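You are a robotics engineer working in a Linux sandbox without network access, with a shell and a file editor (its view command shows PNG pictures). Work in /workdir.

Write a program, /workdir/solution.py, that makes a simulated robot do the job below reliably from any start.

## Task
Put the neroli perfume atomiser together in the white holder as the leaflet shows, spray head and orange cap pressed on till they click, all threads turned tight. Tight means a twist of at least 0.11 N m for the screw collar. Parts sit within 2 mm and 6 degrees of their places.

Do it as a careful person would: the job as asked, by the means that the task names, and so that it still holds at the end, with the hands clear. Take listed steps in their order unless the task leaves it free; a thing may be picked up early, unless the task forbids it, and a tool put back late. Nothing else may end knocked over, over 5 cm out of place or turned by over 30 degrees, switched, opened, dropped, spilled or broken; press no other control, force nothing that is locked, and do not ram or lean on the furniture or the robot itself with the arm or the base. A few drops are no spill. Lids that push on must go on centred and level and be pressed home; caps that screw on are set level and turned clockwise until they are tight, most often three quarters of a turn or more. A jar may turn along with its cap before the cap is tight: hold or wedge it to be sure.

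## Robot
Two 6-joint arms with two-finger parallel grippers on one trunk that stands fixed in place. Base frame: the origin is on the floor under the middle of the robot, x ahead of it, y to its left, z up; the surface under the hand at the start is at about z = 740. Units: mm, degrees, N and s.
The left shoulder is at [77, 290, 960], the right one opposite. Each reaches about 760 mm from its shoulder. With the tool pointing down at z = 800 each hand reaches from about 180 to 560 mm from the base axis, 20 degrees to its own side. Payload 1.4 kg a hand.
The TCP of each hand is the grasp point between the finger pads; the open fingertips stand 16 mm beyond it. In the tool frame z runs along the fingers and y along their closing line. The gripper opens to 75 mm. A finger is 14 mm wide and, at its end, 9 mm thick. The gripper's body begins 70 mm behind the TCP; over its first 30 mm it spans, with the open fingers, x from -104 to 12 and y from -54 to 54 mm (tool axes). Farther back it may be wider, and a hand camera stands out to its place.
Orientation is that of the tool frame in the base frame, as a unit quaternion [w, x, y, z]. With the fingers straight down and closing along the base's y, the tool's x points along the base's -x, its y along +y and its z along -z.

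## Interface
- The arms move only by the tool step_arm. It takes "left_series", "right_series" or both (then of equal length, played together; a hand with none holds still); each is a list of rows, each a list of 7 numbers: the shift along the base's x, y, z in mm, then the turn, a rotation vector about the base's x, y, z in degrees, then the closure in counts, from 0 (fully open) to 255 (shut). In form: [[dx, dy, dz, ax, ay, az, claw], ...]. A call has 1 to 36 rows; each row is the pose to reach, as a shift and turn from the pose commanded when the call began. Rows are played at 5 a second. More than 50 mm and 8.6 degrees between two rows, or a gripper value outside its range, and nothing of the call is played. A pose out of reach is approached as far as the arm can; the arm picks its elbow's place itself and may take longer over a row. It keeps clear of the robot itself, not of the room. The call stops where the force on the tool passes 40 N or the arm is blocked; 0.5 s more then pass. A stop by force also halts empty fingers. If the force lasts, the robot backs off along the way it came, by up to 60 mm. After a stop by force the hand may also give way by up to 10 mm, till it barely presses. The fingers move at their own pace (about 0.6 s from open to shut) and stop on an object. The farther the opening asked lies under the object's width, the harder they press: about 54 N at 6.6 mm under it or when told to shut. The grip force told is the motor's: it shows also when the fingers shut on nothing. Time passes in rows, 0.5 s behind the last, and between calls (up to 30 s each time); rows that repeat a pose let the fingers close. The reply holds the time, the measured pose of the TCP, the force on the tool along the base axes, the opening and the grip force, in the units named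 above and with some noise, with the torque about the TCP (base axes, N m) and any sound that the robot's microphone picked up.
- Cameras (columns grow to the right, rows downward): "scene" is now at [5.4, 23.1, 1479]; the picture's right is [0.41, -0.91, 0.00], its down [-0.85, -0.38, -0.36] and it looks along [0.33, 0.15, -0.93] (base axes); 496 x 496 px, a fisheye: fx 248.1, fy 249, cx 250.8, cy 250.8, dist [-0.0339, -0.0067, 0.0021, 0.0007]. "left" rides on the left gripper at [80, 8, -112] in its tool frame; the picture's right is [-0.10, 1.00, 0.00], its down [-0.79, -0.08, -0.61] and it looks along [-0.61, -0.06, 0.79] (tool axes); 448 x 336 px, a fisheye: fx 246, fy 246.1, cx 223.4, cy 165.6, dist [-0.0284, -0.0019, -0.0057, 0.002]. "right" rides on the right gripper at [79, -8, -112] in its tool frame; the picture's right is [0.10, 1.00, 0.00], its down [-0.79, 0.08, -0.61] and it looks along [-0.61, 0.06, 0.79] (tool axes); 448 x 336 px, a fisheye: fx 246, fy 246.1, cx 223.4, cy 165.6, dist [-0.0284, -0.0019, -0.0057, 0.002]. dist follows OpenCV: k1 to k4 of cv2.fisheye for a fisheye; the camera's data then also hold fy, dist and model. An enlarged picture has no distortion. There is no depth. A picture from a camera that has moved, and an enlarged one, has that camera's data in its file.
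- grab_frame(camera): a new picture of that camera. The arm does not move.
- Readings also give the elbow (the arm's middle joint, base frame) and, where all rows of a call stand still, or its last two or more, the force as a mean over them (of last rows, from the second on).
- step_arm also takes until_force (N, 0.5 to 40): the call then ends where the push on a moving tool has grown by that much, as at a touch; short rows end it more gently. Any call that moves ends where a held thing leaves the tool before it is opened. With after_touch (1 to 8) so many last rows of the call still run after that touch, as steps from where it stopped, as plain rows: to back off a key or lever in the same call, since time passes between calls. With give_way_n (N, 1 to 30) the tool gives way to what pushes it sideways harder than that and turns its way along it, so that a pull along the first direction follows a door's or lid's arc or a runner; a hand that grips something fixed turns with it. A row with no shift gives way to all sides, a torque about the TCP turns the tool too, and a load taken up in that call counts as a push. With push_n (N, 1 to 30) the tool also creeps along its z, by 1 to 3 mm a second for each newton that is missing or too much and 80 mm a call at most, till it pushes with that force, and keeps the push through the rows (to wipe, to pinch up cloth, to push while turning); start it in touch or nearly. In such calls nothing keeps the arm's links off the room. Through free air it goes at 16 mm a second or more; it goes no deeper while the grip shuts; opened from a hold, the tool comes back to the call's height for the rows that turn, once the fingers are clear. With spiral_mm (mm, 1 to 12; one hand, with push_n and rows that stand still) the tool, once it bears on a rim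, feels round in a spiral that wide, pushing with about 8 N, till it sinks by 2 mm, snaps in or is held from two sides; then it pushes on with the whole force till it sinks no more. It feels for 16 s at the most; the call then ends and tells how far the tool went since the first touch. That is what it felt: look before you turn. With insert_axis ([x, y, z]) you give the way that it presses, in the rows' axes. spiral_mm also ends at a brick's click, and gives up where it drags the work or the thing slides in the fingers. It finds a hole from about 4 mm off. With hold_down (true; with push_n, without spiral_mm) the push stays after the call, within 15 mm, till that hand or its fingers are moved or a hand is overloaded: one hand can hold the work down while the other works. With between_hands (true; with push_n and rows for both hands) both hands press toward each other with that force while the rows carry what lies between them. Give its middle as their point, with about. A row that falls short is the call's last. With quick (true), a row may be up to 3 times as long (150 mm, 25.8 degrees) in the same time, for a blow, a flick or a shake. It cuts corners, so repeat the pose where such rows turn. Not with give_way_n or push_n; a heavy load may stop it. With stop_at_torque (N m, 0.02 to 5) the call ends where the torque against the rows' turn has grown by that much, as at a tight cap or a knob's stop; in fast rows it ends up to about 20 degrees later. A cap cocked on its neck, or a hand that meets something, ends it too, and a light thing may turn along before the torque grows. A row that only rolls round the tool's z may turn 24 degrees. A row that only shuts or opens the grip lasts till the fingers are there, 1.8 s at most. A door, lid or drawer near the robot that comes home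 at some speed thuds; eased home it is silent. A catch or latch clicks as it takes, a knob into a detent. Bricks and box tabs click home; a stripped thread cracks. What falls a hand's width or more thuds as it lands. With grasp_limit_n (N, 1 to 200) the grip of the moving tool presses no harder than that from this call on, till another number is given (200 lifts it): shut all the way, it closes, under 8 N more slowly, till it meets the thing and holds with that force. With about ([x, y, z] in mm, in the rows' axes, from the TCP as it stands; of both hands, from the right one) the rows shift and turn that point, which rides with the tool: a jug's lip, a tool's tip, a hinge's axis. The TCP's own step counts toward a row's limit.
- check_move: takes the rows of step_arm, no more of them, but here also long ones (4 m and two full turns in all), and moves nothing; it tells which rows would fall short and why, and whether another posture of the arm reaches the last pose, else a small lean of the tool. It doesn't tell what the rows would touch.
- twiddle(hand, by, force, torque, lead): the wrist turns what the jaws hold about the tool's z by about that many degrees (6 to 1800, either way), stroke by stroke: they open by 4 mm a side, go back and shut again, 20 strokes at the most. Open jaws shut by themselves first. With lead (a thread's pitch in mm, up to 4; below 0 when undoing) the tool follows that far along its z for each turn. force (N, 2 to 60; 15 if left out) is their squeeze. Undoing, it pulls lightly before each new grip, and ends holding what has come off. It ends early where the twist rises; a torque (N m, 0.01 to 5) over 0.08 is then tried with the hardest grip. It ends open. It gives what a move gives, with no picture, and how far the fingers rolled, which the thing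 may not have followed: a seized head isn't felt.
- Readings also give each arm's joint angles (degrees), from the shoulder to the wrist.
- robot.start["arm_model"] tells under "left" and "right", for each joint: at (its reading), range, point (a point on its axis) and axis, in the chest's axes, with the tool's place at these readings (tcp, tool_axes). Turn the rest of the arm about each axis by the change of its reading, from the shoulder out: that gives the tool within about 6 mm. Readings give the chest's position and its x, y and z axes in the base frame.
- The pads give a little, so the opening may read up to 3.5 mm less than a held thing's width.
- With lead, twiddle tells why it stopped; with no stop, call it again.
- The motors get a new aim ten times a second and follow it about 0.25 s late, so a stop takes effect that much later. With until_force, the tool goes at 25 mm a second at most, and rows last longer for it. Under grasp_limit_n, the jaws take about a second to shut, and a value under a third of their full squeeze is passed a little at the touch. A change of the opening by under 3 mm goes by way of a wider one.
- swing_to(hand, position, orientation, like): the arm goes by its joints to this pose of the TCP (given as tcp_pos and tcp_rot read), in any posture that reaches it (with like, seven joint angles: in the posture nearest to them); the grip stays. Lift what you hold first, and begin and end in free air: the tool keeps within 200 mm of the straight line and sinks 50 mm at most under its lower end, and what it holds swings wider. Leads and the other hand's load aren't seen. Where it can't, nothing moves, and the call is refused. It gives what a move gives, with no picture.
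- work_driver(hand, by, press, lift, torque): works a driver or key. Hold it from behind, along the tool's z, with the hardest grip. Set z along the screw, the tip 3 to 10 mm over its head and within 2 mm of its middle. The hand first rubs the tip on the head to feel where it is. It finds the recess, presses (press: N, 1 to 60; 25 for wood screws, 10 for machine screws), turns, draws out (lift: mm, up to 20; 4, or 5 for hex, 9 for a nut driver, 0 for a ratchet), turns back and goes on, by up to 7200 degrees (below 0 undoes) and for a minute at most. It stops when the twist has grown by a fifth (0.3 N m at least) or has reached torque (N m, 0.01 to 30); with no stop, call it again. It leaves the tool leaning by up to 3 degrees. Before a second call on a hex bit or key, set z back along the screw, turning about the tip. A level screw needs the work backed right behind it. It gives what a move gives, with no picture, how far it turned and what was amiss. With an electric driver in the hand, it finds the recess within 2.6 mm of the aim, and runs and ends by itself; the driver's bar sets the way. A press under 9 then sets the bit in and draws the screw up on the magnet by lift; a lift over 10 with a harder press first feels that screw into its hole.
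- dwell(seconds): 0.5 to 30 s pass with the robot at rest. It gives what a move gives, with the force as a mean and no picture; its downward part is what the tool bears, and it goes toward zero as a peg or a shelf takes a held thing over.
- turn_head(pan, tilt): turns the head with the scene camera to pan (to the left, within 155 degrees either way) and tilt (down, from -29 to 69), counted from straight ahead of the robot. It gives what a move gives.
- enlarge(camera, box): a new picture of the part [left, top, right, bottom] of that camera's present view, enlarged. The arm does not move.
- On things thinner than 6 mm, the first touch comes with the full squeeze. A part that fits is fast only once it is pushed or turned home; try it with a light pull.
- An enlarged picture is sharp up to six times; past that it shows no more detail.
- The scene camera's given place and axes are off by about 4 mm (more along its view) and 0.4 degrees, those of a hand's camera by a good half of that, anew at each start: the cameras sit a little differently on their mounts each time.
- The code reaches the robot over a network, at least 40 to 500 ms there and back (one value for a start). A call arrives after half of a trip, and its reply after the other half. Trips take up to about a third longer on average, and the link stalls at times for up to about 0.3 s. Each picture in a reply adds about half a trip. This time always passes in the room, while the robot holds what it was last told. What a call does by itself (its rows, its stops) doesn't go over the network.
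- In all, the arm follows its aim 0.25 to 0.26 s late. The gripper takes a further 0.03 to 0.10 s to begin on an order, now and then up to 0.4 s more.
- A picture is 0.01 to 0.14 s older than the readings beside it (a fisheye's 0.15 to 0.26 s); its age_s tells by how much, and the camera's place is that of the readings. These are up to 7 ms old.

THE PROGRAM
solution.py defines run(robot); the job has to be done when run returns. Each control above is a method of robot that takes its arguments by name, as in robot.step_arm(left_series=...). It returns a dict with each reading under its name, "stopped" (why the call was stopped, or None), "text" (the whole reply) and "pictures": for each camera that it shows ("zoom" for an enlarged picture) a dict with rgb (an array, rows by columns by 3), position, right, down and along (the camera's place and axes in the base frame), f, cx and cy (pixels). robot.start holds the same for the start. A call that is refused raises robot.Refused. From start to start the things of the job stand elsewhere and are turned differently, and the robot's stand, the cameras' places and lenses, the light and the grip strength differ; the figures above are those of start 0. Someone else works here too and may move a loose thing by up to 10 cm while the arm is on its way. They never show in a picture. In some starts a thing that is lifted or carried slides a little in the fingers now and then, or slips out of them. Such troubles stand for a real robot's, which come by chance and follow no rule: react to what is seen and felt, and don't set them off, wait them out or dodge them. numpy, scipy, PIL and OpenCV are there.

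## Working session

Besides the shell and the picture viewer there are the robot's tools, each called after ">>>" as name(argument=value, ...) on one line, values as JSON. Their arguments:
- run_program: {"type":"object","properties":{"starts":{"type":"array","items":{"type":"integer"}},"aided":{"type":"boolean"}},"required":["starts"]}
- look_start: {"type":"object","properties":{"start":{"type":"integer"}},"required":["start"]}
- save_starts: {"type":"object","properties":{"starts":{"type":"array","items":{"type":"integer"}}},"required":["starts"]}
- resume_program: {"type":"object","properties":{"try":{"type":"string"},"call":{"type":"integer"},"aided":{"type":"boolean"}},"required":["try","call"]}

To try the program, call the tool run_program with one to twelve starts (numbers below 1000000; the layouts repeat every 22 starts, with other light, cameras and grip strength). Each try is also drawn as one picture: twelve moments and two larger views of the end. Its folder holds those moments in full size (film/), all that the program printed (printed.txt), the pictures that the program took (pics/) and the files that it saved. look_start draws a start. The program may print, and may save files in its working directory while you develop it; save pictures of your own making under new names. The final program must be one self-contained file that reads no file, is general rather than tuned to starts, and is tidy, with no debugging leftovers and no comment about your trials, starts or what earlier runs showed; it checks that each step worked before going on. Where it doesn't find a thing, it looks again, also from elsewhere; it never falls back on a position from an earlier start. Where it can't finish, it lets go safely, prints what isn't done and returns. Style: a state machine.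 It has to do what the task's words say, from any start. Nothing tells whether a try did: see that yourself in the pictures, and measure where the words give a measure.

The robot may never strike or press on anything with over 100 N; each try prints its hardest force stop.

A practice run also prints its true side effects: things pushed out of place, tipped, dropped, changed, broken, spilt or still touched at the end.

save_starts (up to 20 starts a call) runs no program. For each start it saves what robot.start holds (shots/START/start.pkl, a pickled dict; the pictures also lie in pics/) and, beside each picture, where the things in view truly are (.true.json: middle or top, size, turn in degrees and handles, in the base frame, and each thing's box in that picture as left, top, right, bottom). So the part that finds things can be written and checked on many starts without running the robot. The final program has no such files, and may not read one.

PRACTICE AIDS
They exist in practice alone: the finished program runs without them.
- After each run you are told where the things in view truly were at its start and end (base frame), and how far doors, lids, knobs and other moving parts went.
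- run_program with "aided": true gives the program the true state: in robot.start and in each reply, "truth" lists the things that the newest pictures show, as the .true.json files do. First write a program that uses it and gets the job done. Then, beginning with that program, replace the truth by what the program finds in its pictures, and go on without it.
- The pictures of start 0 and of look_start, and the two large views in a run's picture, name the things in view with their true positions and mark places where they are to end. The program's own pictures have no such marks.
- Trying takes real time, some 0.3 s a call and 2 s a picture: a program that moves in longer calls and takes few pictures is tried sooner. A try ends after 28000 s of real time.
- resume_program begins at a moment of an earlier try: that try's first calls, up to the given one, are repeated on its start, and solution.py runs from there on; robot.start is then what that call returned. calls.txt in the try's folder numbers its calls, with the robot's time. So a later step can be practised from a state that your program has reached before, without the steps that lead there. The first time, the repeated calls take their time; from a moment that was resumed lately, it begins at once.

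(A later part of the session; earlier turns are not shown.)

```bash
cd /workdir; ls; cat tools/final.sh; wc -l src/*; cat src/f_hand.py
```

```text
__pycache__
data
exp
pics
runs
shots
solution.py
src
start0
tools
#!/bin/bash
cd /workdir; cat src/[a-i]_*.py | grep -v '^ *log(' > solution.py; python3 -m py_compile solution.py; grep -n 'log(\|truth' solution.py | grep -v np.log; wc -l solution.py
   111 src/a_geom.py
   253 src/b_vision.py
    68 src/c_arm.py
   143 src/d_parts.py
   340 src/e_survey.py
   376 src/f_hand.py
   346 src/g_plan.py
   649 src/h_job.py
    10 src/i_run.py
  2296 total


# ---------------------------------------------------------------- a hand: where it truly is, its moves, its camera

class Trouble(Exception):
    """A step did not come out as it should."""


class Hopeless(Exception):
    """The job can't be finished."""


def claw_for(width):
    return float(np.clip(255 * (1 - width / 75), 0, 255))


def sweep(side, start, end, shares):
    """Poses on a way that sweeps round the arm's base and keeps the wrist's roll inside its range."""
    base = arm_base(side)
    parts = []
    for tool in (start, end):
        bearing = heading(tool[:3, 3] - base)
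        yaw = wrap(heading(tool[:3, 1]) - 90 - bearing)
        parts.append((np.r_[turn(-Z * bearing) @ (tool[:3, 3] - base), bearing, yaw], turn(-Z * (bearing + yaw)) @ tool[:3, :3]))
    (first, first_rest), (last, last_rest) = parts
    rest = turn_vector(last_rest @ first_rest.T)
    poses = []
    for share in shares:
        *place, bearing, yaw = first + share * (last - first)
        poses.append(pose(base + turn(Z * bearing) @ place, turn(Z * (bearing + yaw)) @ turn(share * rest) @ first_rest))
    return poses


def way_between(side, start, end, shares):
    """Poses on the sweep from one pose to another; if that leaves the arm's reach, on the way that turns the joints evenly."""
    if gap_between(start, end)[1] > 15:
        first, *between, last = (posture(side, tool) for tool in sweep(side, start, end, np.linspace(0, 1, 9)))
        if min(first.room, last.room) > -2 and min(step.room for step in between) < min(3, first.room, last.room):
            return [with_joints_turned(side, start, share * (last.angles - first.angles)) for share in shares]
    return sweep(side, start, end, shares)


def gap_between(a, b):
    """Distance (mm) and angle (degrees) between two poses."""
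    return np.linalg.norm(a[:3, 3] - b[:3, 3]), np.linalg.norm(turn_vector(a[:3, :3] @ b[:3, :3].T))


class Hand:
    """One arm. A Kalman filter, fed by its camera, tracks how far the tool lies from its readings."""

    # Joint offsets, shift and turn of the arm's base, shift and turn of the tool, and errors that come and go.
    SIGMAS = np.r_[[1.3] * 3, [2.2] * 3, 9, 9, 3, 0.4, 0.4, 0.8, [1.5] * 3, [0.4] * 3, [1.2] * 3, [0.3] * 3]
    # What is added to the last of these when a picture shows that the tool has jumped in its play.
    SLACK = variances(*[0] * 18, 2.5, 2.5, 2.5, 0.4, 0.4, 0.4)
    # By how many degrees each joint trails its command.
    FRICTION = np.array([0.17, 0.32, 0.24, 0.2, 0.1, 0.12])
    # The torque (N m) that a joint gives for each degree it trails.
    STIFFNESS = np.radians([80, 80, 80, 10, 10, 10])

    def __init__(self, robot, side):
        self.robot, self.side = robot, side
        self.errors, self.spread = np.zeros(24), variances(*self.SIGMAS)
        self.reading = self.held = self.grip = self.held_width = None
        self.clicked = False
        self.note(robot.start)
        self.command, self.claw, self.push = self.reading, 0.0, 0.0
        self.sag, self.drag = np.zeros(6), np.zeros(6)
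        self.lens = Picture(robot.start["pictures"][side])
        self.given_mount = self.mount = inverse(self.reading) @ self.lens.pose
        self.anchored = self.saw_holder = False
        self.shunned = []

    @property
    def holding(self):
        return self.held is not None and self.grip_force > 2 and abs(self.width - self.held_width) < 2.5

    def note(self, reply):
        w, x, y, z = reply[self.side + "_tcp_rot"]
        self.moved_to(pose(reply[self.side + "_tcp_pos"], Rotation.from_quat([x, y, z, w]).as_matrix()))
        self.width, self.grip_force = reply[self.side + "_width"], reply[self.side + "_grip_force"]
        self.force = np.array(reply[self.side + "_contact_force"], float)
        self.torque = np.array(reply[self.side + "_torque"], float)
        self.clicked |= any(sound in reply.get("text", "") for sound in ("heard: snap", "heard: click"))
        return reply

    def moved_to(self, reading):
        if self.reading is not None:
            distance, angle = gap_between(reading, self.reading)
            keep = np.r_[np.ones(18), np.full(6, np.exp(-(distance + 3 * angle) / 120))]
            self.errors = keep * self.errors
            self.spread = self.spread * np.outer(keep, keep) + np.diag((1 - keep ** 2) * self.SIGMAS ** 2)
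        self.reading = reading

    def effects(self, reading):
        """The shift and turn of the tool, in the base's axes, that each error causes."""
        lever = adjoint(pose(reading[:3, 3] - arm_base(self.side)))
        return np.c_[joint_effects(self.side, reading), lever, np.kron(np.eye(2), reading[:3, :3]), np.eye(6)]

    @property
    def tool(self):
        error = self.effects(self.reading) @ self.errors
        return pose(self.reading[:3, 3] + error[:3], turn(error[3:]) @ self.reading[:3, :3])

    def reading_at(self, tool):
        reading = tool
        for _ in range(3):
            error = self.effects(reading) @ self.errors
            reading = pose(tool[:3, 3] - error[:3], turn(-error[3:]) @ tool[:3, :3])
        return reading

    def room(self, tool):
        """The room left to the arm's nearest limit in this true pose; near a limit, the errors of the readings count."""
        rough = posture(self.side, tool).room
        return posture(self.side, self.reading_at(tool)).room if abs(rough) < 35 else rough

    def eased(self, tool, then=lambda tool: tool):
        """The pose that follows from this one, tipped to or from the arm's base and drawn in as far as the arm needs."""
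        out = unit((tool[:3, 3] - arm_base(self.side)) * (1, 1, 0))
        options = []
        for tip, pull in sorted(itertools.product(range(-36, 37, 6), range(0, 121, 12)), key=lambda pair: np.hypot(2 * pair[0], pair[1])):
            tipped = about(tool[:3, 3], turn(np.cross(out, Z) * tip)) @ tool
            if not tip or angle_between(tipped[:3, 2], -Z) < 50:
                options.append(pose(-pull * out) @ then(tipped))
                if self.room(options[-1]) > 10:
                    break
        return max(options, key=self.room)

    def way_up(self, tool, height):
        """Two poses that lead up from this one: straight as far as the arm reaches, and then eased to the full height."""
        rise = max(itertools.takewhile(lambda rise: self.room(raised(tool, rise)) > 4, np.linspace(0, height, 9)), default=0)
        return [raised(tool, rise), raised(tool, rise) if rise == height else self.eased(raised(tool, height))]

    def step(self, rows, **options):
        return self.note(self.robot.step_arm(**{self.side + "_series": np.array(rows).tolist()}, **options))

    def play(self, readings, push=None, **options):
        """Go through these poses, given as the readings would tell them.

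        Each joint's command leads by its sag, its friction and what makes the tool push down by so many newtons.
        Without a push the hand is in free air, and its sag is learnt from where it comes to rest.
        """
        start, last, commands = self.command, self.reading, []
        pushes = np.interp(np.arange(len(readings)), [-1, min(3, len(readings) - 1)], [self.push, push or 0])
        for goal, self.push in zip(readings, pushes):
            joints = joint_effects(self.side, goal)
            share = np.clip(joint_turns(joints, last, goal) / 0.2, -1, 1)
            self.drag, last = self.drag + np.abs(share) * (np.sign(share) * self.FRICTION - self.drag), goal
            load = -self.push * np.degrees(joints[2]) / 1000 / self.STIFFNESS
            self.command = with_joints_turned(self.side, goal, self.sag + self.drag + load)
            commands.append(self.command)
        distance, angle = gap_between(start, commands[0])
        commands[:0] = way_between(self.side, start, commands[0], np.linspace(0, 1, int(max(distance / 40, angle / 7)) + 2)[1:-1])
        try:
            reply = self.step([[*(command[:3, 3] - start[:3, 3]), *turn_vector(command[:3, :3] @ start[:3, :3].T), self.claw]
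                               for command in commands], **options)
        except self.robot.Refused as refusal:
            self.command = start
            raise Trouble(f"a move was refused: {refusal}") from refusal
        pressing = push is None and self.force[2] > 4 and (self.reading - last)[2, 3] > 2
        halted = reply["stopped"] or "out of reach" in reply["text"]
        astray = push is None and not halted and gap_between(self.reading, last)[0] > 30
        if "commanded pose is now the measured one" in reply["text"]:
            self.command, self.push, self.drag = self.reading, 0.0, np.zeros(6)
        elif halted or (astray and not pressing):
            self.command, self.push, self.drag = with_joints_turned(self.side, self.reading, self.sag), 0.0, np.zeros(6)
        elif push is None and not pressing:
            lag = self.drag + joint_turns(joints, self.reading, last)
            self.drag = np.clip(lag, -self.FRICTION, self.FRICTION)
            sag = self.sag + 0.7 * (lag - self.drag)
            self.sag = np.clip(sag, -2, 2)
            self.command = with_joints_turned(self.side, self.command, self.sag - sag)
        if pressing or astray:
            raise Trouble(f"the {self.side} hand met something on its way")
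        if self.held and not self.holding:
            raise Trouble(f"the {self.held.name} slipped in the fingers")
        return reply

    def follow(self, tools, **options):
        return self.play([self.reading_at(tool) for tool in tools], **options)

    def stay(self, push=None, **options):
        return self.play([self.reading] * (2 + int(abs(self.push - (push or 0)) / 3)), push, **options)

    def move(self, goal, pace=40.0, **options):
        """Move smoothly to a true pose, by at most pace mm a row."""
        end = self.reading_at(goal)
        probe = way_between(self.side, self.reading, end, np.linspace(0, 1, 7))
        steps = np.array([gap_between(a, b) for a, b in zip(probe, probe[1:])]).max(axis=0) * 6
        count = int(1.5 * max(steps[0] / pace, steps[1] / 7.0)) + 1
        shares = np.arange(1, count + 1) / count
        readings = way_between(self.side, self.reading, end, shares ** 2 * (3 - 2 * shares))
        reply = self.play(readings[:24], **options)
        return reply if reply["stopped"] or count <= 24 else self.move(goal, pace, **options)

    def reach(self, goal, within=3.0, pace=40.0, tries=4):
        """Move through free air till the tool is so near the goal; its height counts half, and a degree as 1.5 mm."""
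        for _ in range(tries):
            miss = np.linalg.norm((goal[:3, 3] - self.tool[:3, 3]) * (1, 1, 0.5))
            if max(miss, 1.5 * gap_between(goal, self.tool)[1]) < within:
                return
            reply = self.move(goal, pace)
            if reply["stopped"]:
                raise Trouble(f"the {self.side} hand was stopped on its way")
        distance, angle = gap_between(goal, self.tool)
        if max(distance, 2 * angle) > within + 30:
            raise Trouble(f"the {self.side} hand doesn't get to its place")

    def lower(self, goal, step=6.0, urge=0.0):
        """Go straight down to the goal in short steps that take out sideways errors; whether a force stopped that.

        A stall is urged with so many newtons.
        """
        stalls = 0
        for _ in range(int((self.tool[2, 3] - goal[2, 3]) / step) + 9):
            above = self.tool[2, 3] - goal[2, 3]
            if above < 1.2:
                break
            reply = self.move(raised(goal, max(0, above - step)), pace=6, push=urge * stalls, until_force=12)
            stalls = stalls + 1 if above - (self.tool[2, 3] - goal[2, 3]) < 0.25 * min(step, above) else 0
            if reply["stopped"] or stalls > 1:
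                return bool(reply["stopped"])
        return False

    def sink(self, goal, within):
        """Lower the empty fingers; whether they got so near the goal. A stall that nothing pushes back on is only friction."""
        for urge in (0, 1, 1):
            stopped = self.lower(goal, urge=urge)
            if self.tool[2, 3] < goal[2, 3] + within:
                return True
            if stopped or self.force[2] > 2.5:
                break
        return False

    def lift(self, height):
        """Go straight up, slowly at first."""
        start = self.tool
        for _ in range(int(height / 20) + 5):
            done = self.tool[2, 3] - start[2, 3]
            if done > height - 2:
                break
            self.move(self.way_up(start, min(height, done + (10 if done < 5 else 24)))[1], pace=8)

    def open(self, width):
        self.held = None
        if self.push:
            self.stay(push=0)
        self.claw = claw_for(width)
        self.step([[0] * 6 + [self.claw]] * 3)

    def shut(self, squeeze):
        self.claw = claw_for(0)
        for _ in range(4):
            self.step([[0] * 6 + [self.claw]] * 3, grasp_limit_n=squeeze)
            if self.grip_force > 0.5 * squeeze:
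                break

    def picture(self, points, margin):
        """An enlarged picture around these points of the camera's frame, or None if they are out of view."""
        pixels = self.lens.project(points)
        size = np.array([self.lens.width, self.lens.height])
        spare = margin * self.lens.focal[0] / np.linalg.norm(points, axis=1).min()
        low, high = np.maximum(pixels.min(axis=0) - spare, 0), np.minimum(pixels.max(axis=0) + spare, size)
        if (high - low).min() < 12:
            return None
        half = np.clip((high - low).max() / 2, 40, size.min() / 2)
        middle = np.clip((low + high) / 2, half, size - half)
        box = [int(value) for value in (*(middle - half), *(middle + half))]
        picture = Picture(self.robot.enlarge(camera=self.side, box=box)["pictures"]["zoom"])
        self.moved_to(picture.pose @ inverse(self.given_mount))
        return picture

    def close_up(self, point, radius):
        """An enlarged picture round a point of the base frame, with the camera's true pose."""
        picture = self.picture(carry(inverse(self.tool @ self.mount), [point]), radius)
        if picture is not None:
            picture.pose = self.tool @ self.mount
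        return picture

    def overview(self):
        pictures = [self.picture(np.array([(side, -0.7, 1), (0, 0.3, 1)]), 0) for side in (-1, 1)]
        for picture in pictures:
            picture.pose = self.tool @ self.mount
        return Survey(pictures)

    def calibrate(self):
        """Find the camera's true place on the hand from the outline of the open fingers."""
        outline, given = finger_outline(self.width), inverse(self.given_mount)
        picture = self.picture(carry(given, np.array(outline.lines).reshape(-1, 3)), 3)
        frames = [given @ pose(depth * unit(self.given_mount[:3, 3])) for depth in (-6, -3, 0, 3, 6)]
        spread = adjoint(given) @ variances(2.5, 2.5, 2.5, 0.3, 0.3, 0.3) @ adjoint(given).T
        fits = [fit_shape([picture], outline, frame, near(given, spread), reaches=(5, 3, 2, 2))
                for frame in search_shape(picture, outline, frames, 8, count=2)]
        best = max(fits, key=lambda fit: fit.support)
        if best.support > 0.5:
            self.mount = inverse(best.frame)

    def blockers(self, places, thing):
        """All that may hide the thing from the camera."""
        from_tool = inverse(self.mount)
        from_base = inverse(self.tool @ self.mount)
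        found = [(FINGER_SOLIDS[sign], from_tool @ pose(Y * sign * self.width / 2), 1.0) for sign in (-1, 1)]
        found.append((PALM, from_tool, 0.0))
        found += [(other.shape, from_base @ place, 0.8) for other, place in places.items() if other not in (thing, self.held)]
        if self.held not in (None, thing):
            found.append((self.held.shape, from_tool @ self.grip, 1.0))
        return found

    def learn(self, slope, before, change, information):
        """Update the filter from a fit that moved a thing by change, whose covariance was before."""
        gain = self.spread @ slope.T @ np.linalg.inv(before)
        after = np.linalg.inv(np.linalg.inv(before) + information)
        self.errors = self.errors + gain @ change
        self.spread = self.spread - gain @ (before - after) @ gain.T

    def look_at(self, thing, places, doubt, picture=None, least=0.45, enough=0):
        """Fit a thing that stands near its known place, with that covariance; its place, or None if it isn't seen.

        If not enough points of its edges can be in view, the known place stands.
        """
        def expected():
            slope = -adjoint(pose(-self.tool[:3, 3]) @ places[thing]) @ self.effects(self.reading)
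            before = slope @ self.spread @ slope.T + doubt
            return inverse(self.tool @ self.mount) @ places[thing], slope, before
        frame, slope, before = expected()
        window = float(np.clip(3 * np.sqrt(np.linalg.eigvalsh(before[:3, :3]).max()), 4, 55))
        picture = picture or self.picture(carry(frame, thing.corners()), window)
        if picture is None:
            return None
        frame, slope, before = expected()
        blockers = self.blockers(places, thing)
        if len(visible_edges(picture, thing.shape, frame, blockers)[0]) < enough:
            return places[thing]
        fit = best_fit(picture, thing, frame, before, window, blockers)
        if fit.support < 0.62:
            wider = before + slope @ self.SLACK @ slope.T
            other = best_fit(picture, thing, frame, wider, window + 4, blockers)
            if other.support > fit.support + 0.15:
                fit, before, self.spread = other, wider, self.spread + self.SLACK
        if fit.support < least:
            return None
        self.learn(slope, before, twist_of(inverse(frame) @ fit.frame), fit.information)
        return self.tool @ self.mount @ fit.frame

    def look_at_held(self, places, picture=None):
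        """Measure how the held thing sits in the fingers, where it may have slid; whether it is there, or else hidden."""
        frame = inverse(self.mount) @ self.grip
        spread = adjoint(self.grip) @ variances(2.5, 0.8, 3, 1.2, 4, 1.2) @ adjoint(self.grip).T
        fits = []
        for scale in (1, 3):
            picture = picture or self.picture(carry(frame, self.held.corners()), 6 * scale)
            fits.append(best_fit(picture, self.held, frame, spread * scale ** 2, 7 * scale, self.blockers(places, self.held)))
            best, picture = max(fits, key=lambda fit: fit.support), None
            if best.count < 12:
                return True
            if best.support > 0.55:
                break
        if best.support > 0.45:
            self.grip = self.mount @ best.frame
        return best.support > 0.45


def best_fit(picture, thing, frame, spread, window, blockers):
    """Search for the thing around a pose with this covariance and fit it there; more widely if that goes badly."""
    prior, fits = near(frame, spread), []
    usual = 0.9 * len(visible_edges(picture, thing.shape, frame, blockers)[0]) + 1
    shows = np.array([1, 1, bool(thing.period)])
    sizes, axes = np.linalg.eigh(spread[3:, 3:] * np.outer(shows, shows))
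    for sigmas, limits, count, reaches in ((2.5, (0, 90), 3, (6, 4, 3, 2, 2)), (4.5, (15, 90), 6, (12, 8, 5, 3, 2, 2))):
        steps = [range(-most, most + 1) for most in (np.minimum(sigmas * np.sqrt(sizes[1:]), limits) / 3).astype(int)]
        frames = [frame @ about(thing.middle, turn(3 * axes[:, 1:] @ step)) for step in itertools.product(*steps)]
        starts = [frame] + search_shape(picture, thing.shape, frames, window, blockers, count=count, blur=2.5)
        fits += [fit_shape([picture], thing.shape, start, prior, blockers, reaches) for start in starts]
        best = max(fits, key=lambda fit: fit.support * min(1, fit.count / usual) ** 0.5 - 0.005 * np.square(prior(fit.frame)).sum())
        if best.support > 0.62:
            break
    return best
```

```bash
cd /workdir; cat src/h_job.py
```

```text
# ---------------------------------------------------------------- the job

FIXED = variances(0.01, 0.01, 0.01, 0.01, 0.01, 0.01)
TIGHT, PITCH = 0.2, 3.0


def parked(side, work_bearing=0.0):
    """A pose out of the head's view of the work; within the robot's own width, unless the work lies on this side."""
    yaw = SIDES[side] * (34 + np.clip(SIDES[side] * work_bearing, 0, 40))
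    return pose(arm_base(side) + turn(Z * yaw) @ (200, 0, 60), hand_axes(yaw, 8))


class Job:
    """The state machine. Each state is a method that returns the name of the next."""

    def __init__(self, robot):
        self.robot = robot
        self.hands = [Hand(robot, side) for side in SIDES]
        self.lookout = Lookout(robot)
        self.todo = list(PARTS)
        self.places, self.others, self.spots = {}, None, None
        self.hand = self.choice = self.in_the_way = self.stand_home = None
        # The parts that may lie any way, with a point near each, and the spots where a part was wrongly seen.
        self.fallen, self.misses = {}, collections.defaultdict(list)
        # For each of these parts, the views of it since it was last touched.
        self.views = collections.defaultdict(list)
        # The last overview without the known things, and for each gripped part where else its colour was to be seen.
        self.backdrop, self.lookalikes = None, {}
        self.fastened = False
        self.attempts = collections.Counter()
        self.retreats = 0

    @property
    def part(self):
        return self.in_the_way or self.todo[0]

    @property
    def fitted(self):
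        return [part for part in PARTS if part not in self.todo]

    @property
    def axis(self):
        """Where the present part is to go on."""
        return self.places[PUMP if self.todo[0] in (COLLAR, HEAD) else HOLDER][:2, 3]

    @property
    def pump_in_stand(self):
        return PUMP in self.todo and PUMP in self.places and stands(self.places[PUMP])

    def on_work(self, place):
        return stands(place) and np.linalg.norm(place[:2, 3] - self.axis) < 8

    def attempt(self, what, limit):
        """Count a try at something for the present part; how many there were before."""
        self.attempts[self.part, what] += 1
        if self.attempts[self.part, what] > limit:
            raise Hopeless(f"{limit} tries to {what} the {self.part.name} failed")
        return self.attempts[self.part, what] - 1

    def nearest_hand(self, point):
        return min(self.hands, key=lambda hand: np.linalg.norm(point - arm_base(hand.side)))

    def clearance(self, *without):
        return Clearance(self.others, {thing: place for thing, place in self.places.items() if thing not in without})

    def planner(self, part=None, places=None):
        return Planner(self.hands, part or self.part, places or self.places, self.fitted, self.others, self.spots)

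    def clearing_plans(self, thing, limit):
        """Plans that shift this loose thing, so that taking the present part then costs less than the limit."""
        places = {other: place for other, place in self.places.items() if other is not PUMP or not self.pump_in_stand}
        at, place, mover = places[thing], places[self.part], self.planner(thing, places)
        cost, hand, grip, tool, width = mover.easiest(at)
        if thing is STAND:
            spots = [self.stand_home[:2] + turn(Z * angle)[:2, 0] * 32 for angle in range(0, 360, 30)]
        else:
            spots = sorted(mover.spots, key=lambda spot: np.linalg.norm(spot - at[:2, 3]))[:6]
        foot = np.array(list(itertools.product(*[np.linspace(-1, 1, 9) * thing.half_size[0]] * 2, [3])))
        for spot in spots if cost < limit else ():
            shift = pose((*(spot - at[:2, 3]), 0))
            if mover.on_table.gaps(carry(shift @ at, foot))[2] > 0:
                after = self.planner(places={**places, thing: shift @ at}).outlook(place)
                total = after + max(cost, mover.cost(hand, shift @ tool, width, mover.on_table, 70)) / 2
                if total < limit:
                    yield Plan(total, hand, grip, facing(at) + grip.yaw, grip.lean, spot)

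    def movable(self):
        """The loose things near the present part, each with the gain for which it is worth shifting."""
        gains = {part: 20 for part in self.todo[1:] if part is not PUMP}
        if self.stand_home is not None and not (self.part is PUMP and self.pump_in_stand):
            gains[STAND] = 40 if self.pump_in_stand else 5
        return {thing: gain for thing, gain in gains.items() if thing in self.places and stands(self.places[thing])
                and np.linalg.norm((self.places[thing] - self.places[self.part])[:2, 3]) < (170 if thing is STAND else 90)}

    # ---- moves

    def travel(self, goal, within=3.0):
        """Go to the goal, over all that stands in the way."""
        hand = self.hand
        points = hand_points(round(hand.width))
        if hand.held:
            points = np.r_[points, carry(hand.grip, np.concatenate(blocks_of(hand.held)))]
        clearance, start = self.clearance(hand.held), hand.tool
        distance, angle = gap_between(start, goal)
        far = distance > 200 and not hand.held
        level, pace, margin = 0.0, 20.0 if hand.held else 40.0, min(8 + distance / 10 + angle / 5, 27)
        up, down = [start], [goal]
        for _ in range(2):
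            for tool in way_between(hand.side, up[-1], down[-1], np.linspace(0, 1, 25)):
                placed = carry(tool, points)
                lowest = placed[:, 2].min()
                lack = max(min(margin - clearance.gaps(placed)[3 + (margin > 20)], CARRY_Z + 25 - lowest), far * (CARRY_Z - lowest))
                if lack > 0:
                    level = max(level, tool[2, 3] + lack)
            up, down = (hand.way_up(tool, max(0, level - tool[2, 3])) for tool in (start, goal))
        if level > min(start[2, 3], goal[2, 3]):
            for tool in up + down[::-1]:
                if max(gap_between(tool, hand.tool)) > 6:
                    hand.reach(tool, within=3.5, pace=pace, tries=2)
        hand.reach(goal, within, pace)

    def park(self):
        if self.hand is not None:
            self.travel(parked(self.hand.side, heading(self.places[HOLDER][:3, 3])), within=25)
        self.hand = None

    def take_up(self, hand):
        """Work with this hand. Its first look is at its own fingers and the holder, which ties its readings to the table."""
        if hand is not self.hand:
            self.park()
        self.hand = hand
        if hand.width < 70:
            hand.open(75)
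        if not hand.anchored:
            self.travel(self.planner().view_of_work(hand), within=10)
            hand.calibrate()
            self.see_holder()
            hand.anchored = True

    def let_go(self):
        """Open the fingers and lift them clear of the part between them."""
        hand = self.hand
        top = hand.held.levels(hand.tool @ hand.grip)[1] if hand.held else self.part.levels(self.places[self.part])[1]
        hand.open(hand.width + 2 * SPARE)
        hand.lift(top + 12 - hand.tool[2, 3] - tips_level(hand.tool[:3, :3]))

    def withdraw(self):
        """Loosen the fingers and rise to carrying height."""
        hand = self.hand
        hand.open(hand.width + 2 * SPARE if hand.held or hand.grip_force > 2 else hand.width)
        hand.lift(max(CARRY_Z + 20 - hand.tool[2, 3], 20))

    def aligned(self, height, shift=(0, 0)):
        """The tool's pose that holds the part upright on the axis of the work, this high over the holder."""
        hand, holder = self.hand, self.places[HOLDER]
        axes = hand_axes(self.choice.yaw, self.choice.lean)
        axes = turn_between(axes @ hand.grip[:3, 2], Z) @ axes
        if self.part.period:
            axes = turn(Z * wrap(heading(holder[:3, 0]) - heading(axes @ hand.grip[:3, 0]), 180)) @ axes
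        return pose(np.r_[self.axis + shift, holder[2, 3] + height] - axes @ hand.grip[:3, 3], axes)

    def stroke(self, yaws):
        """Turn the gripped collar clockwise through these yaws, the last way to its seat in steps; the twist, if it is tight."""
        hand, place = self.hand, self.places[COLLAR]
        tools = [about(place[:3, 3], turn(Z * (yaw - yaws[0]))) @ hand.tool for yaw in yaws]
        loose = (place[2, 3] - self.places[HOLDER][2, 3] - COLLAR.seat - 0.7) / PITCH * 360
        swift = max(1, sum(yaws[0] - yaw < loose for yaw in yaws))
        hand.follow(tools[:swift], push=3)
        for tool in tools[swift:]:
            before = hand.torque[2]
            hand.follow([tool] * 3, push=2)
            if hand.torque[2] > TIGHT and before > 0.75 * TIGHT:
                return hand.torque[2]
        return None

    # ---- looks

    def see_holder(self):
        """Tie the hand to the holder; it may do without that once."""
        hand, before = self.hand, self.hand.saw_holder
        hand.saw_holder = hand.look_at(HOLDER, self.places, FIXED) is not None
        if not (hand.saw_holder or before):
            raise Trouble("the holder isn't seen")

    def see_held(self, picture=None):
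        if not self.hand.look_at_held(self.places, picture):
            raise Trouble(f"the {self.part.name} isn't seen in the fingers")

    def see_work(self):
        """Measure the held part and the work below it; how far the part is off the work's axis, and how high."""
        hand, part = self.hand, self.part
        self.see_holder()
        points = carry(hand.grip, part.corners())
        if part in (COLLAR, HEAD):
            points = np.r_[points, carry(inverse(hand.tool) @ self.places[PUMP], PUMP.corners() * (1, 1, 0) + 5 * Z)]
        picture = hand.picture(carry(inverse(hand.mount), points), 6)
        self.see_held(picture)
        if part in (COLLAR, HEAD):
            pump = hand.look_at(PUMP, self.places, variances(0.6, 0.6, 0.2, 0.2, 0.2, 0.1), picture, enough=80)
            if pump is not None:
                self.places[PUMP] = upright((*pump[:2, 3], self.places[PUMP][2, 3]))
        place = (hand.tool @ hand.grip)[:3, 3]
        return np.linalg.norm(place[:2] - self.axis), place[2] - self.places[HOLDER][2, 3]

    def see_fitted(self):
        """How high over the holder the part sits on the work, or None if it isn't seen there."""
        part = self.part
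        self.see_holder()
        for doubt in (variances(0.5, 0.5, 3, 0.7, 0.7, 0.7), variances(1.5, 1.5, 6, 4, 4, 3)):
            place = self.hand.look_at(part, self.places, doubt, least=0.4)
            if place is not None and part.seat - 4 < place[2, 3] - self.places[HOLDER][2, 3] < part.caught + 7:
                self.places[part][2, 3] = place[2, 3]
                return place[2, 3] - self.places[HOLDER][2, 3]
        return None

    def find(self, part, camera, candidates):
        """Look closely at these spots, each with its weight, for the part; whether it was found."""
        known = {thing: place for thing, place in self.places.items() if thing is not part}
        best, least = None, 0.4
        for middle, weight in candidates:
            picture = camera.close_up(middle, 25 + 0.6 * np.ptp(part.span)) if weight > least else None
            sightings = locate_part(picture, part, middle, known, part in self.fallen) if picture else []
            if sightings and sightings[0].worth * weight > least:
                best, least = (picture, sightings), sightings[0].worth * weight
            if least > 0.65:
                break
        if best:
            self.places[part] = self.weigh(part, *best, known)
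        return bool(best)

    def weigh(self, part, picture, sightings, known):
        """The part's pose by these sightings; that of a fallen part also by earlier views of it at the same spot."""
        surest = sightings[0]
        if part not in self.fallen or (part is PUMP and stands(surest.place)):
            return surest.place
        earlier = [(other, place) for other, place in self.views[part] if gap_between(other.pose, picture.pose)[0] > 30
                   and np.linalg.norm(carry(place - surest.place, part.middle)) < 32][-3:]
        places = [sighting.place for sighting in sightings if sighting.worth > 0.7 * surest.worth]
        place = likeliest(part, places + [place for _, place in earlier], earlier + [(picture, surest.place)], known)
        self.views[part] = earlier + [(picture, place)]
        return place

    def find_among(self, part, camera, overview):
        """Look for the part wherever the overview has its colour, and for the pump in its stand; less so where it was missed."""
        candidates = [(self.places[STAND][:3, 3] + 89 * Z, 1.0)] if part is PUMP and STAND in self.places else []
        if part is not PUMP or part in self.fallen:
            rest = overview.without(self.places, [hand for hand in self.hands if hand is not camera])
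            around = self.fallen.get(part, self.places[HOLDER][:3, 3])
            candidates += rest.candidates(part, around, part in self.fallen, self.lookalikes.get(part, 0))
        missed = np.reshape(self.misses[part], (-1, 3))
        return self.find(part, camera, [(middle, weight * 0.7 ** (np.linalg.norm((missed - middle)[:, :2], axis=1) < 30).sum())
                                        for middle, weight in candidates])

    def find_again(self, part):
        """Whether the part is still at its place, as far as the head can see that place."""
        if part not in self.places:
            return False
        place = self.places[part]
        outline = carry(place, part.corners() * (1, 1, 0) + Z * part.span[1] / 2)
        hidden = self.clearance(part, STAND).hidden_share(self.lookout.lens.pose[:3, 3], outline)
        if not (self.on_work(place) or hidden > 0.25 or self.find(part, self.lookout, [(outline.mean(axis=0), 1.0)])):
            self.lose(part, place[:3, 3])
        return part in self.places

    def unmap(self, part):
        """Take out of the map of heights what this part was taken for while its place was unknown."""
        corners = carry(self.places[part], part.corners())
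        top = corners[:, 2].max()
        own = cv2.dilate(footprint(corners), disc((12 + (top - TABLE_Z) / 2) / CELL))
        self.others = np.where((own > 0) & (self.others < top + 20), np.float32(TABLE_Z), self.others)

    def lose(self, part, point):
        """Forget the part's place: it may lie any way round this point."""
        self.places.pop(part, None)
        if part is STAND:
            self.stand_home = None
        else:
            self.fallen[part] = point

    def miss(self, why):
        """The hand doesn't find the part where it was seen."""
        middle = carry(self.places[self.part], self.part.middle)
        self.misses[self.part].append(middle)
        self.lose(self.part, middle)
        raise Trouble(why)

    # ---- states

    def start(self):
        """Find the holder; each new search turns the head differently, and takes the arms farther out of its view."""
        before = self.attempt("find the holder for", 3)
< truncated lines 294-354 >
...lan', self.choice and (self.choice.cost, self.choice.hand.side, *self.choice[2:]), 'tilt', tilt_of(place))
        cost = self.choice.cost if self.choice else 1000
        clearings = [(plan.cost + gain, thing, plan) for thing, gain in self.movable().items() if cost > gain + 9 and before < 5
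                     for plan in self.clearing_plans(thing, planner.outlook(place) - gain)]
        if clearings:
            _, self.in_the_way, self.choice = min(clearings, key=lambda clearing: clearing[0])
            log('clearing', self.in_the_way.name, self.choice.cost, self.choice.hand.side, *self.choice[2:])
            if self.in_the_way is STAND and self.pump_in_stand:
                del self.places[PUMP]
        elif cost > 30 and not self.on_work(place) and np.ptp(part.levels(place)) < 60 and (lies(place) or part is not CAP):
            shove = min(planner.shoves(place), key=lambda plan: plan.cost, default=None)
            log('shove', shove and (shove.cost, shove.hand.side, shove.grip), planner.pick_cost(place))
            if shove and shove.cost + 8 < planner.pick_cost(place):
                self.choice = shove
        if self.choice is None or self.choice.cost > 260:
            raise Hopeless(f"no hand can take the {self.part.name} where it is")
        self.take_up(self.choice.hand)
        return "approach"

    def approach(self):
        """Come over the part, and measure it from high up and from close by."""
        hand, part, grip, planned = self.hand, self.part, self.choice.grip, self.places[self.part]
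        self.travel(view_pose(hand, tool_for(part, planned, grip)), within=10)
        if part in self.fallen and not self.on_work(planned) and not (part is PUMP and stands(planned)):
            if not self.find(part, hand, [(carry(planned, part.middle), 1.2)]):
                self.miss(f"what was taken for the {part.name} is something else")
        for unsure in (8, 2):
            expected = self.places[part]
            level = not lies(expected) and not self.on_work(expected)
            rise, lean = (0.3, 0.1) if level else (unsure / 3, unsure / 2)
            doubt = doubt_of(expected, unsure, unsure, rise, lean, lean, unsure)
            place = hand.look_at(part, self.places, doubt, enough=40 * (unsure < 8))
            if place is None:
                self.miss(f"the {part.name} isn't where it was seen")
            if level and stands(place) and stands(expected):
                place = upright((*place[:2, 3], expected[2, 3]), facing(place))
                if part is PUMP and STAND in self.places:
                    self.places[STAND][:2, 3] = place[:2, 3]
            self.places[part] = place
            tool = tool_for(part, place, grip)
            if max(angle_between(place[:3, 2], planned[:3, 2]), *gap_between(tool, tool_for(part, planned, grip))) > 25:
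                self.unmap(part)
                return "plan"
            hover = raised(tool, part.levels(place)[1] + 10 - tool[2, 3] - tips_level(tool[:3, :3]))
            if unsure == 8:
                hand.open(opening_for(part, place, grip))
                self.travel(hover, within=2.5)
        hand.reach(hover, within=2.5)
        return "shove" if isinstance(grip, Shove) else "grasp"

    def shove(self):
        """Push the part out of a tight spot."""
        hand, part, place, shove = self.hand, self.part, self.places[self.part], self.choice.grip
        start, way = tool_behind(part, place, shove), way_of(place, shove)
        if self.attempt("shove", 12):
            hand.shunned.append(start)
        if not hand.sink(start, 4):
            raise Trouble(f"the fingers met something beside the {part.name}")
        for length in np.linspace(0, shove.length + 5, 6)[1:]:
            if hand.move(pose(length * way) @ start, pace=4, push=0, until_force=10)["stopped"]:
                break
        hand.move(pose(-6 * way) @ hand.tool, pace=4, push=0)
        self.views.pop(part, None)
        self.lose(part, carry(place, part.middle) + length * way)
        self.withdraw()
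        return "survey"

    def grasp(self):
        hand, part, place = self.hand, self.part, self.places[self.part]
        goal = tool_for(part, place, self.choice.grip)
        narrowest, widest = grip_widths(part, place, goal)
        if not hand.sink(goal, max(4, 0.5 * part.pad_depth)):
            log('short of grasp', twist_of(inverse(goal) @ hand.tool))
            raise Trouble(f"the fingers met something beside the {part.name}")
        log('at grasp', twist_of(inverse(goal) @ hand.tool))
        self.views.pop(part, None)
        hand.shut(part.squeeze)
        if not narrowest - 3.5 < hand.width < widest + 1.6:
            if self.on_work(place):
                self.miss(f"the {part.name} isn't on the work")
            raise Trouble(f"the fingers didn't close on the {part.name}")
        self.lookalikes[part] = self.backdrop.lookalikes(part)
        hand.held, hand.grip, hand.held_width = part, inverse(hand.tool) @ place, hand.width
        hand.clicked = self.fastened = self.fastened and self.on_work(place) and part not in (FLASK, PUMP)
        hand.grip[1, 3] -= carry(hand.grip, part.middle)[1]
        if self.on_work(place):
            return "judge"
        hand.lift(14 - part.span[0] * stands(place))
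        self.see_held()
        return "carry" if self.choice.spot is None else "set_down"

    def set_down(self):
        """Put the part on the chosen spot of the table."""
        hand, part, choice = self.hand, self.part, self.choice
        self.travel(raised(set_down_pose(part, hand.grip, choice.yaw, choice.lean, choice.spot), 25))
        hand.look_at_held(self.places)
        hand.lower(raised(set_down_pose(part, hand.grip, choice.yaw, choice.lean, choice.spot), -6), step=4)
        self.places[part] = hand.tool @ hand.grip
        if part is not STAND:
            self.fallen[part] = carry(self.places[part], part.middle)
        log('set down', part.levels(self.places[part]), tilt_of(self.places[part]))
        self.let_go()
        return "finish" if self.retreats else "survey"

    def carry(self):
        self.travel(self.aligned(self.part.clear + 12))
        self.see_work()
        return "insert"

    def insert(self):
        """Lower the part onto the work; each new try aims a little differently."""
        hand, part = self.hand, self.part
        before = self.attempt("insert", 26)
        if before % 9 == 8 and part is not PUMP:
            return "put_aside"
        shift = turn(Z * (self.choice.yaw + 144 * before))[:2, 0] * 0.2 * (before % 9)
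        above = self.aligned(part.entry + 4, shift)
        if hand.tool[2, 3] > above[2, 3] + 10:
            hand.reach(self.aligned(part.clear + 5), within=2, pace=10, tries=3)
            hand.lower(above)
        hand.reach(above, within=1.2, pace=10, tries=3)
        self.see_work()
        log('hover', twist_of(inverse(self.places[HOLDER]) @ hand.tool @ hand.grip))
        hand.reach(self.aligned(part.entry + 2.5, shift), within=0.9, pace=10)
        hand.lower(self.aligned(part.seat - 0.5, shift), step=3.5, urge=1.5)
        hand.stay(push=1)
        return "judge"

    def judge(self):
        """See whether the held part has entered its fit."""
        part = self.part
        off, height = self.see_work()
        log('inserted', off, twist_of(inverse(self.places[HOLDER]) @ self.hand.tool @ self.hand.grip), 'pump', twist_of(inverse(self.places[HOLDER]) @ self.places.get(PUMP, np.eye(4)))[:2])
        play = (1.8 if part in (PUMP, HEAD) else 4) + 0.2 * (self.attempts[part, "insert"] + self.attempts[part, "centre"])
        if not self.hand.clicked and (height > part.caught or off > play):
            in_neck = part is PUMP and height < part.caught and off < 5
            return "centre" if in_neck and self.attempt("centre", 26) % 3 < 2 else "back_off"
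        self.places[part], self.fastened = raised(self.places[HOLDER], height), part in (FLASK, PUMP)
        return {COLLAR: "screw", HEAD: "press", CAP: "press"}.get(part, "release")

    def centre(self):
        """Ease the pump, which has entered the flask, to the middle of the neck."""
        hand = self.hand
        hand.stay(push=0)
        hand.reach(self.aligned(PUMP.seat + 2.5), within=0.9, pace=10, tries=3)
        hand.lower(self.aligned(PUMP.seat - 0.5), step=3.5, urge=1.5)
        hand.stay(push=1)
        return "judge"

    def back_off(self):
        """Lift the part straight off the work, for another try."""
        hand, part = self.hand, self.part
        place = (hand.tool @ hand.grip)[:3, 3]
        height = part.clear if np.linalg.norm(place[:2] - self.axis) > 5 else part.entry
        hand.stay(push=0)
        hand.lift(max(self.places[HOLDER][2, 3] + height + 5 - place[2], 4))
        return "insert"

    def screw(self):
        """Turn the collar, stroke by stroke, till it is down on its seat and the twist has risen."""
        hand, place, now_lean = self.hand, self.places[COLLAR], self.choice.lean
        hand.held = None
        clearance = self.clearance(*self.fitted, COLLAR)
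        lean, yaws = plan_strokes(hand, place, clearance)
        if len(yaws) < 3:
            raise Hopeless("there is no room to turn the collar")
        log('strokes', lean, yaws[0], yaws[-1])
        now = stroke_yaws(hand, place, now_lean, self.choice.yaw, clearance) or [self.choice.yaw]
        for _ in range(6 + 300 // len(yaws)):
            twist = self.stroke(now)
            hand.open(40)
            height = self.see_fitted()
            log('stroke', twist, height, self.robot.truth.get('screw collar', {}).get('yaw'), self.robot.truth.get('screw collar', {}).get('centre'))
            if twist and height is not None and height < COLLAR.seat + 1.2:
                print(f"The collar is tight at {twist:.2f} N m.")
                self.fastened = True
                return "release"
            yaw = heading(hand.tool[:3, 1]) - 90
            back = wrap(yaws[0] - yaw - 60) + 60
            shares = np.linspace(0, 1, int(np.hypot(back, lean - now_lean) / 7) + 3)[1:]
            hand.follow([tool_on(COLLAR, place, yaw + back * share, now_lean + (lean - now_lean) * share) for share in shares])
            now_lean, now = lean, yaws
            hand.reach(tool_on(COLLAR, place, yaws[0], lean), within=2, tries=2)
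            hand.shut(COLLAR.squeeze)
            if abs(hand.width - COLLAR.grip_width) > 4:
                raise Trouble("the fingers didn't close on the collar")
        raise Trouble("the collar doesn't get tight")

    def press(self):
        """Push harder, step by step, till the part clicks."""
        hand, start = self.hand, self.hand.reading
        for push in (7, 11, 15, 19, 23):
            if hand.clicked or np.linalg.norm((hand.reading - start)[:2, 3]) > 2 + push / 4:
                break
            if hand.play([start] * 5, push=push)["stopped"]:
                break
        hand.stay(push=1)
        log('pressed', push, hand.clicked)
        if not hand.clicked:
            return "pull"
        print(f"The {self.part.name} has clicked.")
        self.fastened = True
        return "release"

    def pull(self):
        """No click was heard; the part is fast all the same if a light pull brings the flask along."""
        hand, start = self.hand, self.hand.tool
        hand.stay(push=0)
        hand.lift(11)
        self.see_holder()
        flask = hand.look_at(FLASK, self.places, variances(0.7, 0.7, 6, 1, 1, 1))
        log('pulled', None if flask is None else flask[2, 3] - self.places[FLASK][2, 3], hand.tool[2, 3] - start[2, 3])
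        if flask is None or flask[2, 3] < self.places[FLASK][2, 3] + 4:
            return "back_off"
        hand.clicked = True
        hand.lower(start, step=4)
        self.fastened = self.see_work()[1] < self.part.seat + 2.6
        return "release"

    def release(self):
        if self.fastened and self.part in (HEAD, CAP):
            self.places[self.part] = raised(self.places[HOLDER], self.part.seat)
        self.let_go()
        return "verify"

    def verify(self):
        """With the fingers clear, see that the part sits on its seat."""
        part = self.part
        height = self.see_fitted()
        log('placed', part.name, height)
        if height is None:
            self.lose(part, self.places[part][:3, 3])
            return "survey"
        if not self.fastened or (height > part.seat + 2.6 and part not in (HEAD, CAP)):
            return "plan"
        self.todo.pop(0)
        self.fastened = False
        for hand in self.hands:
            hand.shunned.clear()
        return "survey" if self.todo else "finish"

    def regain(self):
        """Get clear after a trouble, and go on from what can be seen and felt."""
        hand, part = self.hand, self.part
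        self.attempt("recover", 14)
        if hand is None:
            return "survey" if HOLDER in self.places else "start"
        hand.shunned.append(hand.tool)
        if hand.holding and not hand.clicked:
            hand.stay(push=0)
            hand.lift(30)
            if self.attempt("carry", 6) < {PUMP: 3, STAND: 6}.get(part, 1):
                return "carry" if self.choice.spot is None else "set_down"
            return "put_aside"
        self.fastened |= hand.holding
        lost, point = hand.held is not None, hand.tool[:3, 3]
        if lost:
            self.lose(part, point)
        elif hand.width < 70 and part is not STAND:
            self.fallen[part] = point
        self.withdraw()
        return "inspect" if lost and not self.in_the_way and np.linalg.norm(point[:2] - self.axis) < 35 else "survey"

    def put_aside(self):
        """Choose a bare spot of the table for the held part."""
        hand, planner = self.hand, self.planner()
        lean = self.choice.grip.lean
        options = list(planner.set_downs(hand, hand.grip, hand.width + 2 * SPARE, lean))
        if not options:
            raise Hopeless(f"there is no room to put the {self.part.name} down")
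        _, yaw, spot = min(options, key=lambda option: option[0])
        self.choice = self.choice._replace(yaw=yaw, lean=lean, spot=spot)
        return "set_down"

    def give_up(self):
        """Set down what is held, on a bare spot or else right where it is, and let go."""
        hand = self.hand
        self.retreats += 1
        if hand is None or self.retreats > 3:
            return "report"
        if hand.holding and not hand.clicked:
            if self.retreats == 1 and not self.on_work(hand.tool @ hand.grip):
                return "put_aside"
            hand.lower(raised(hand.tool, TABLE_Z - hand.tool[2, 3]))
        self.withdraw()
        return "finish"

    def finish(self):
        self.park()
        return "report"

    def report(self):
        if self.todo:
            print("Not done: still to be fitted are the " + ", the ".join(part.name for part in self.todo) + ".")
        else:
            print("Done: the atomiser is put together.")
```

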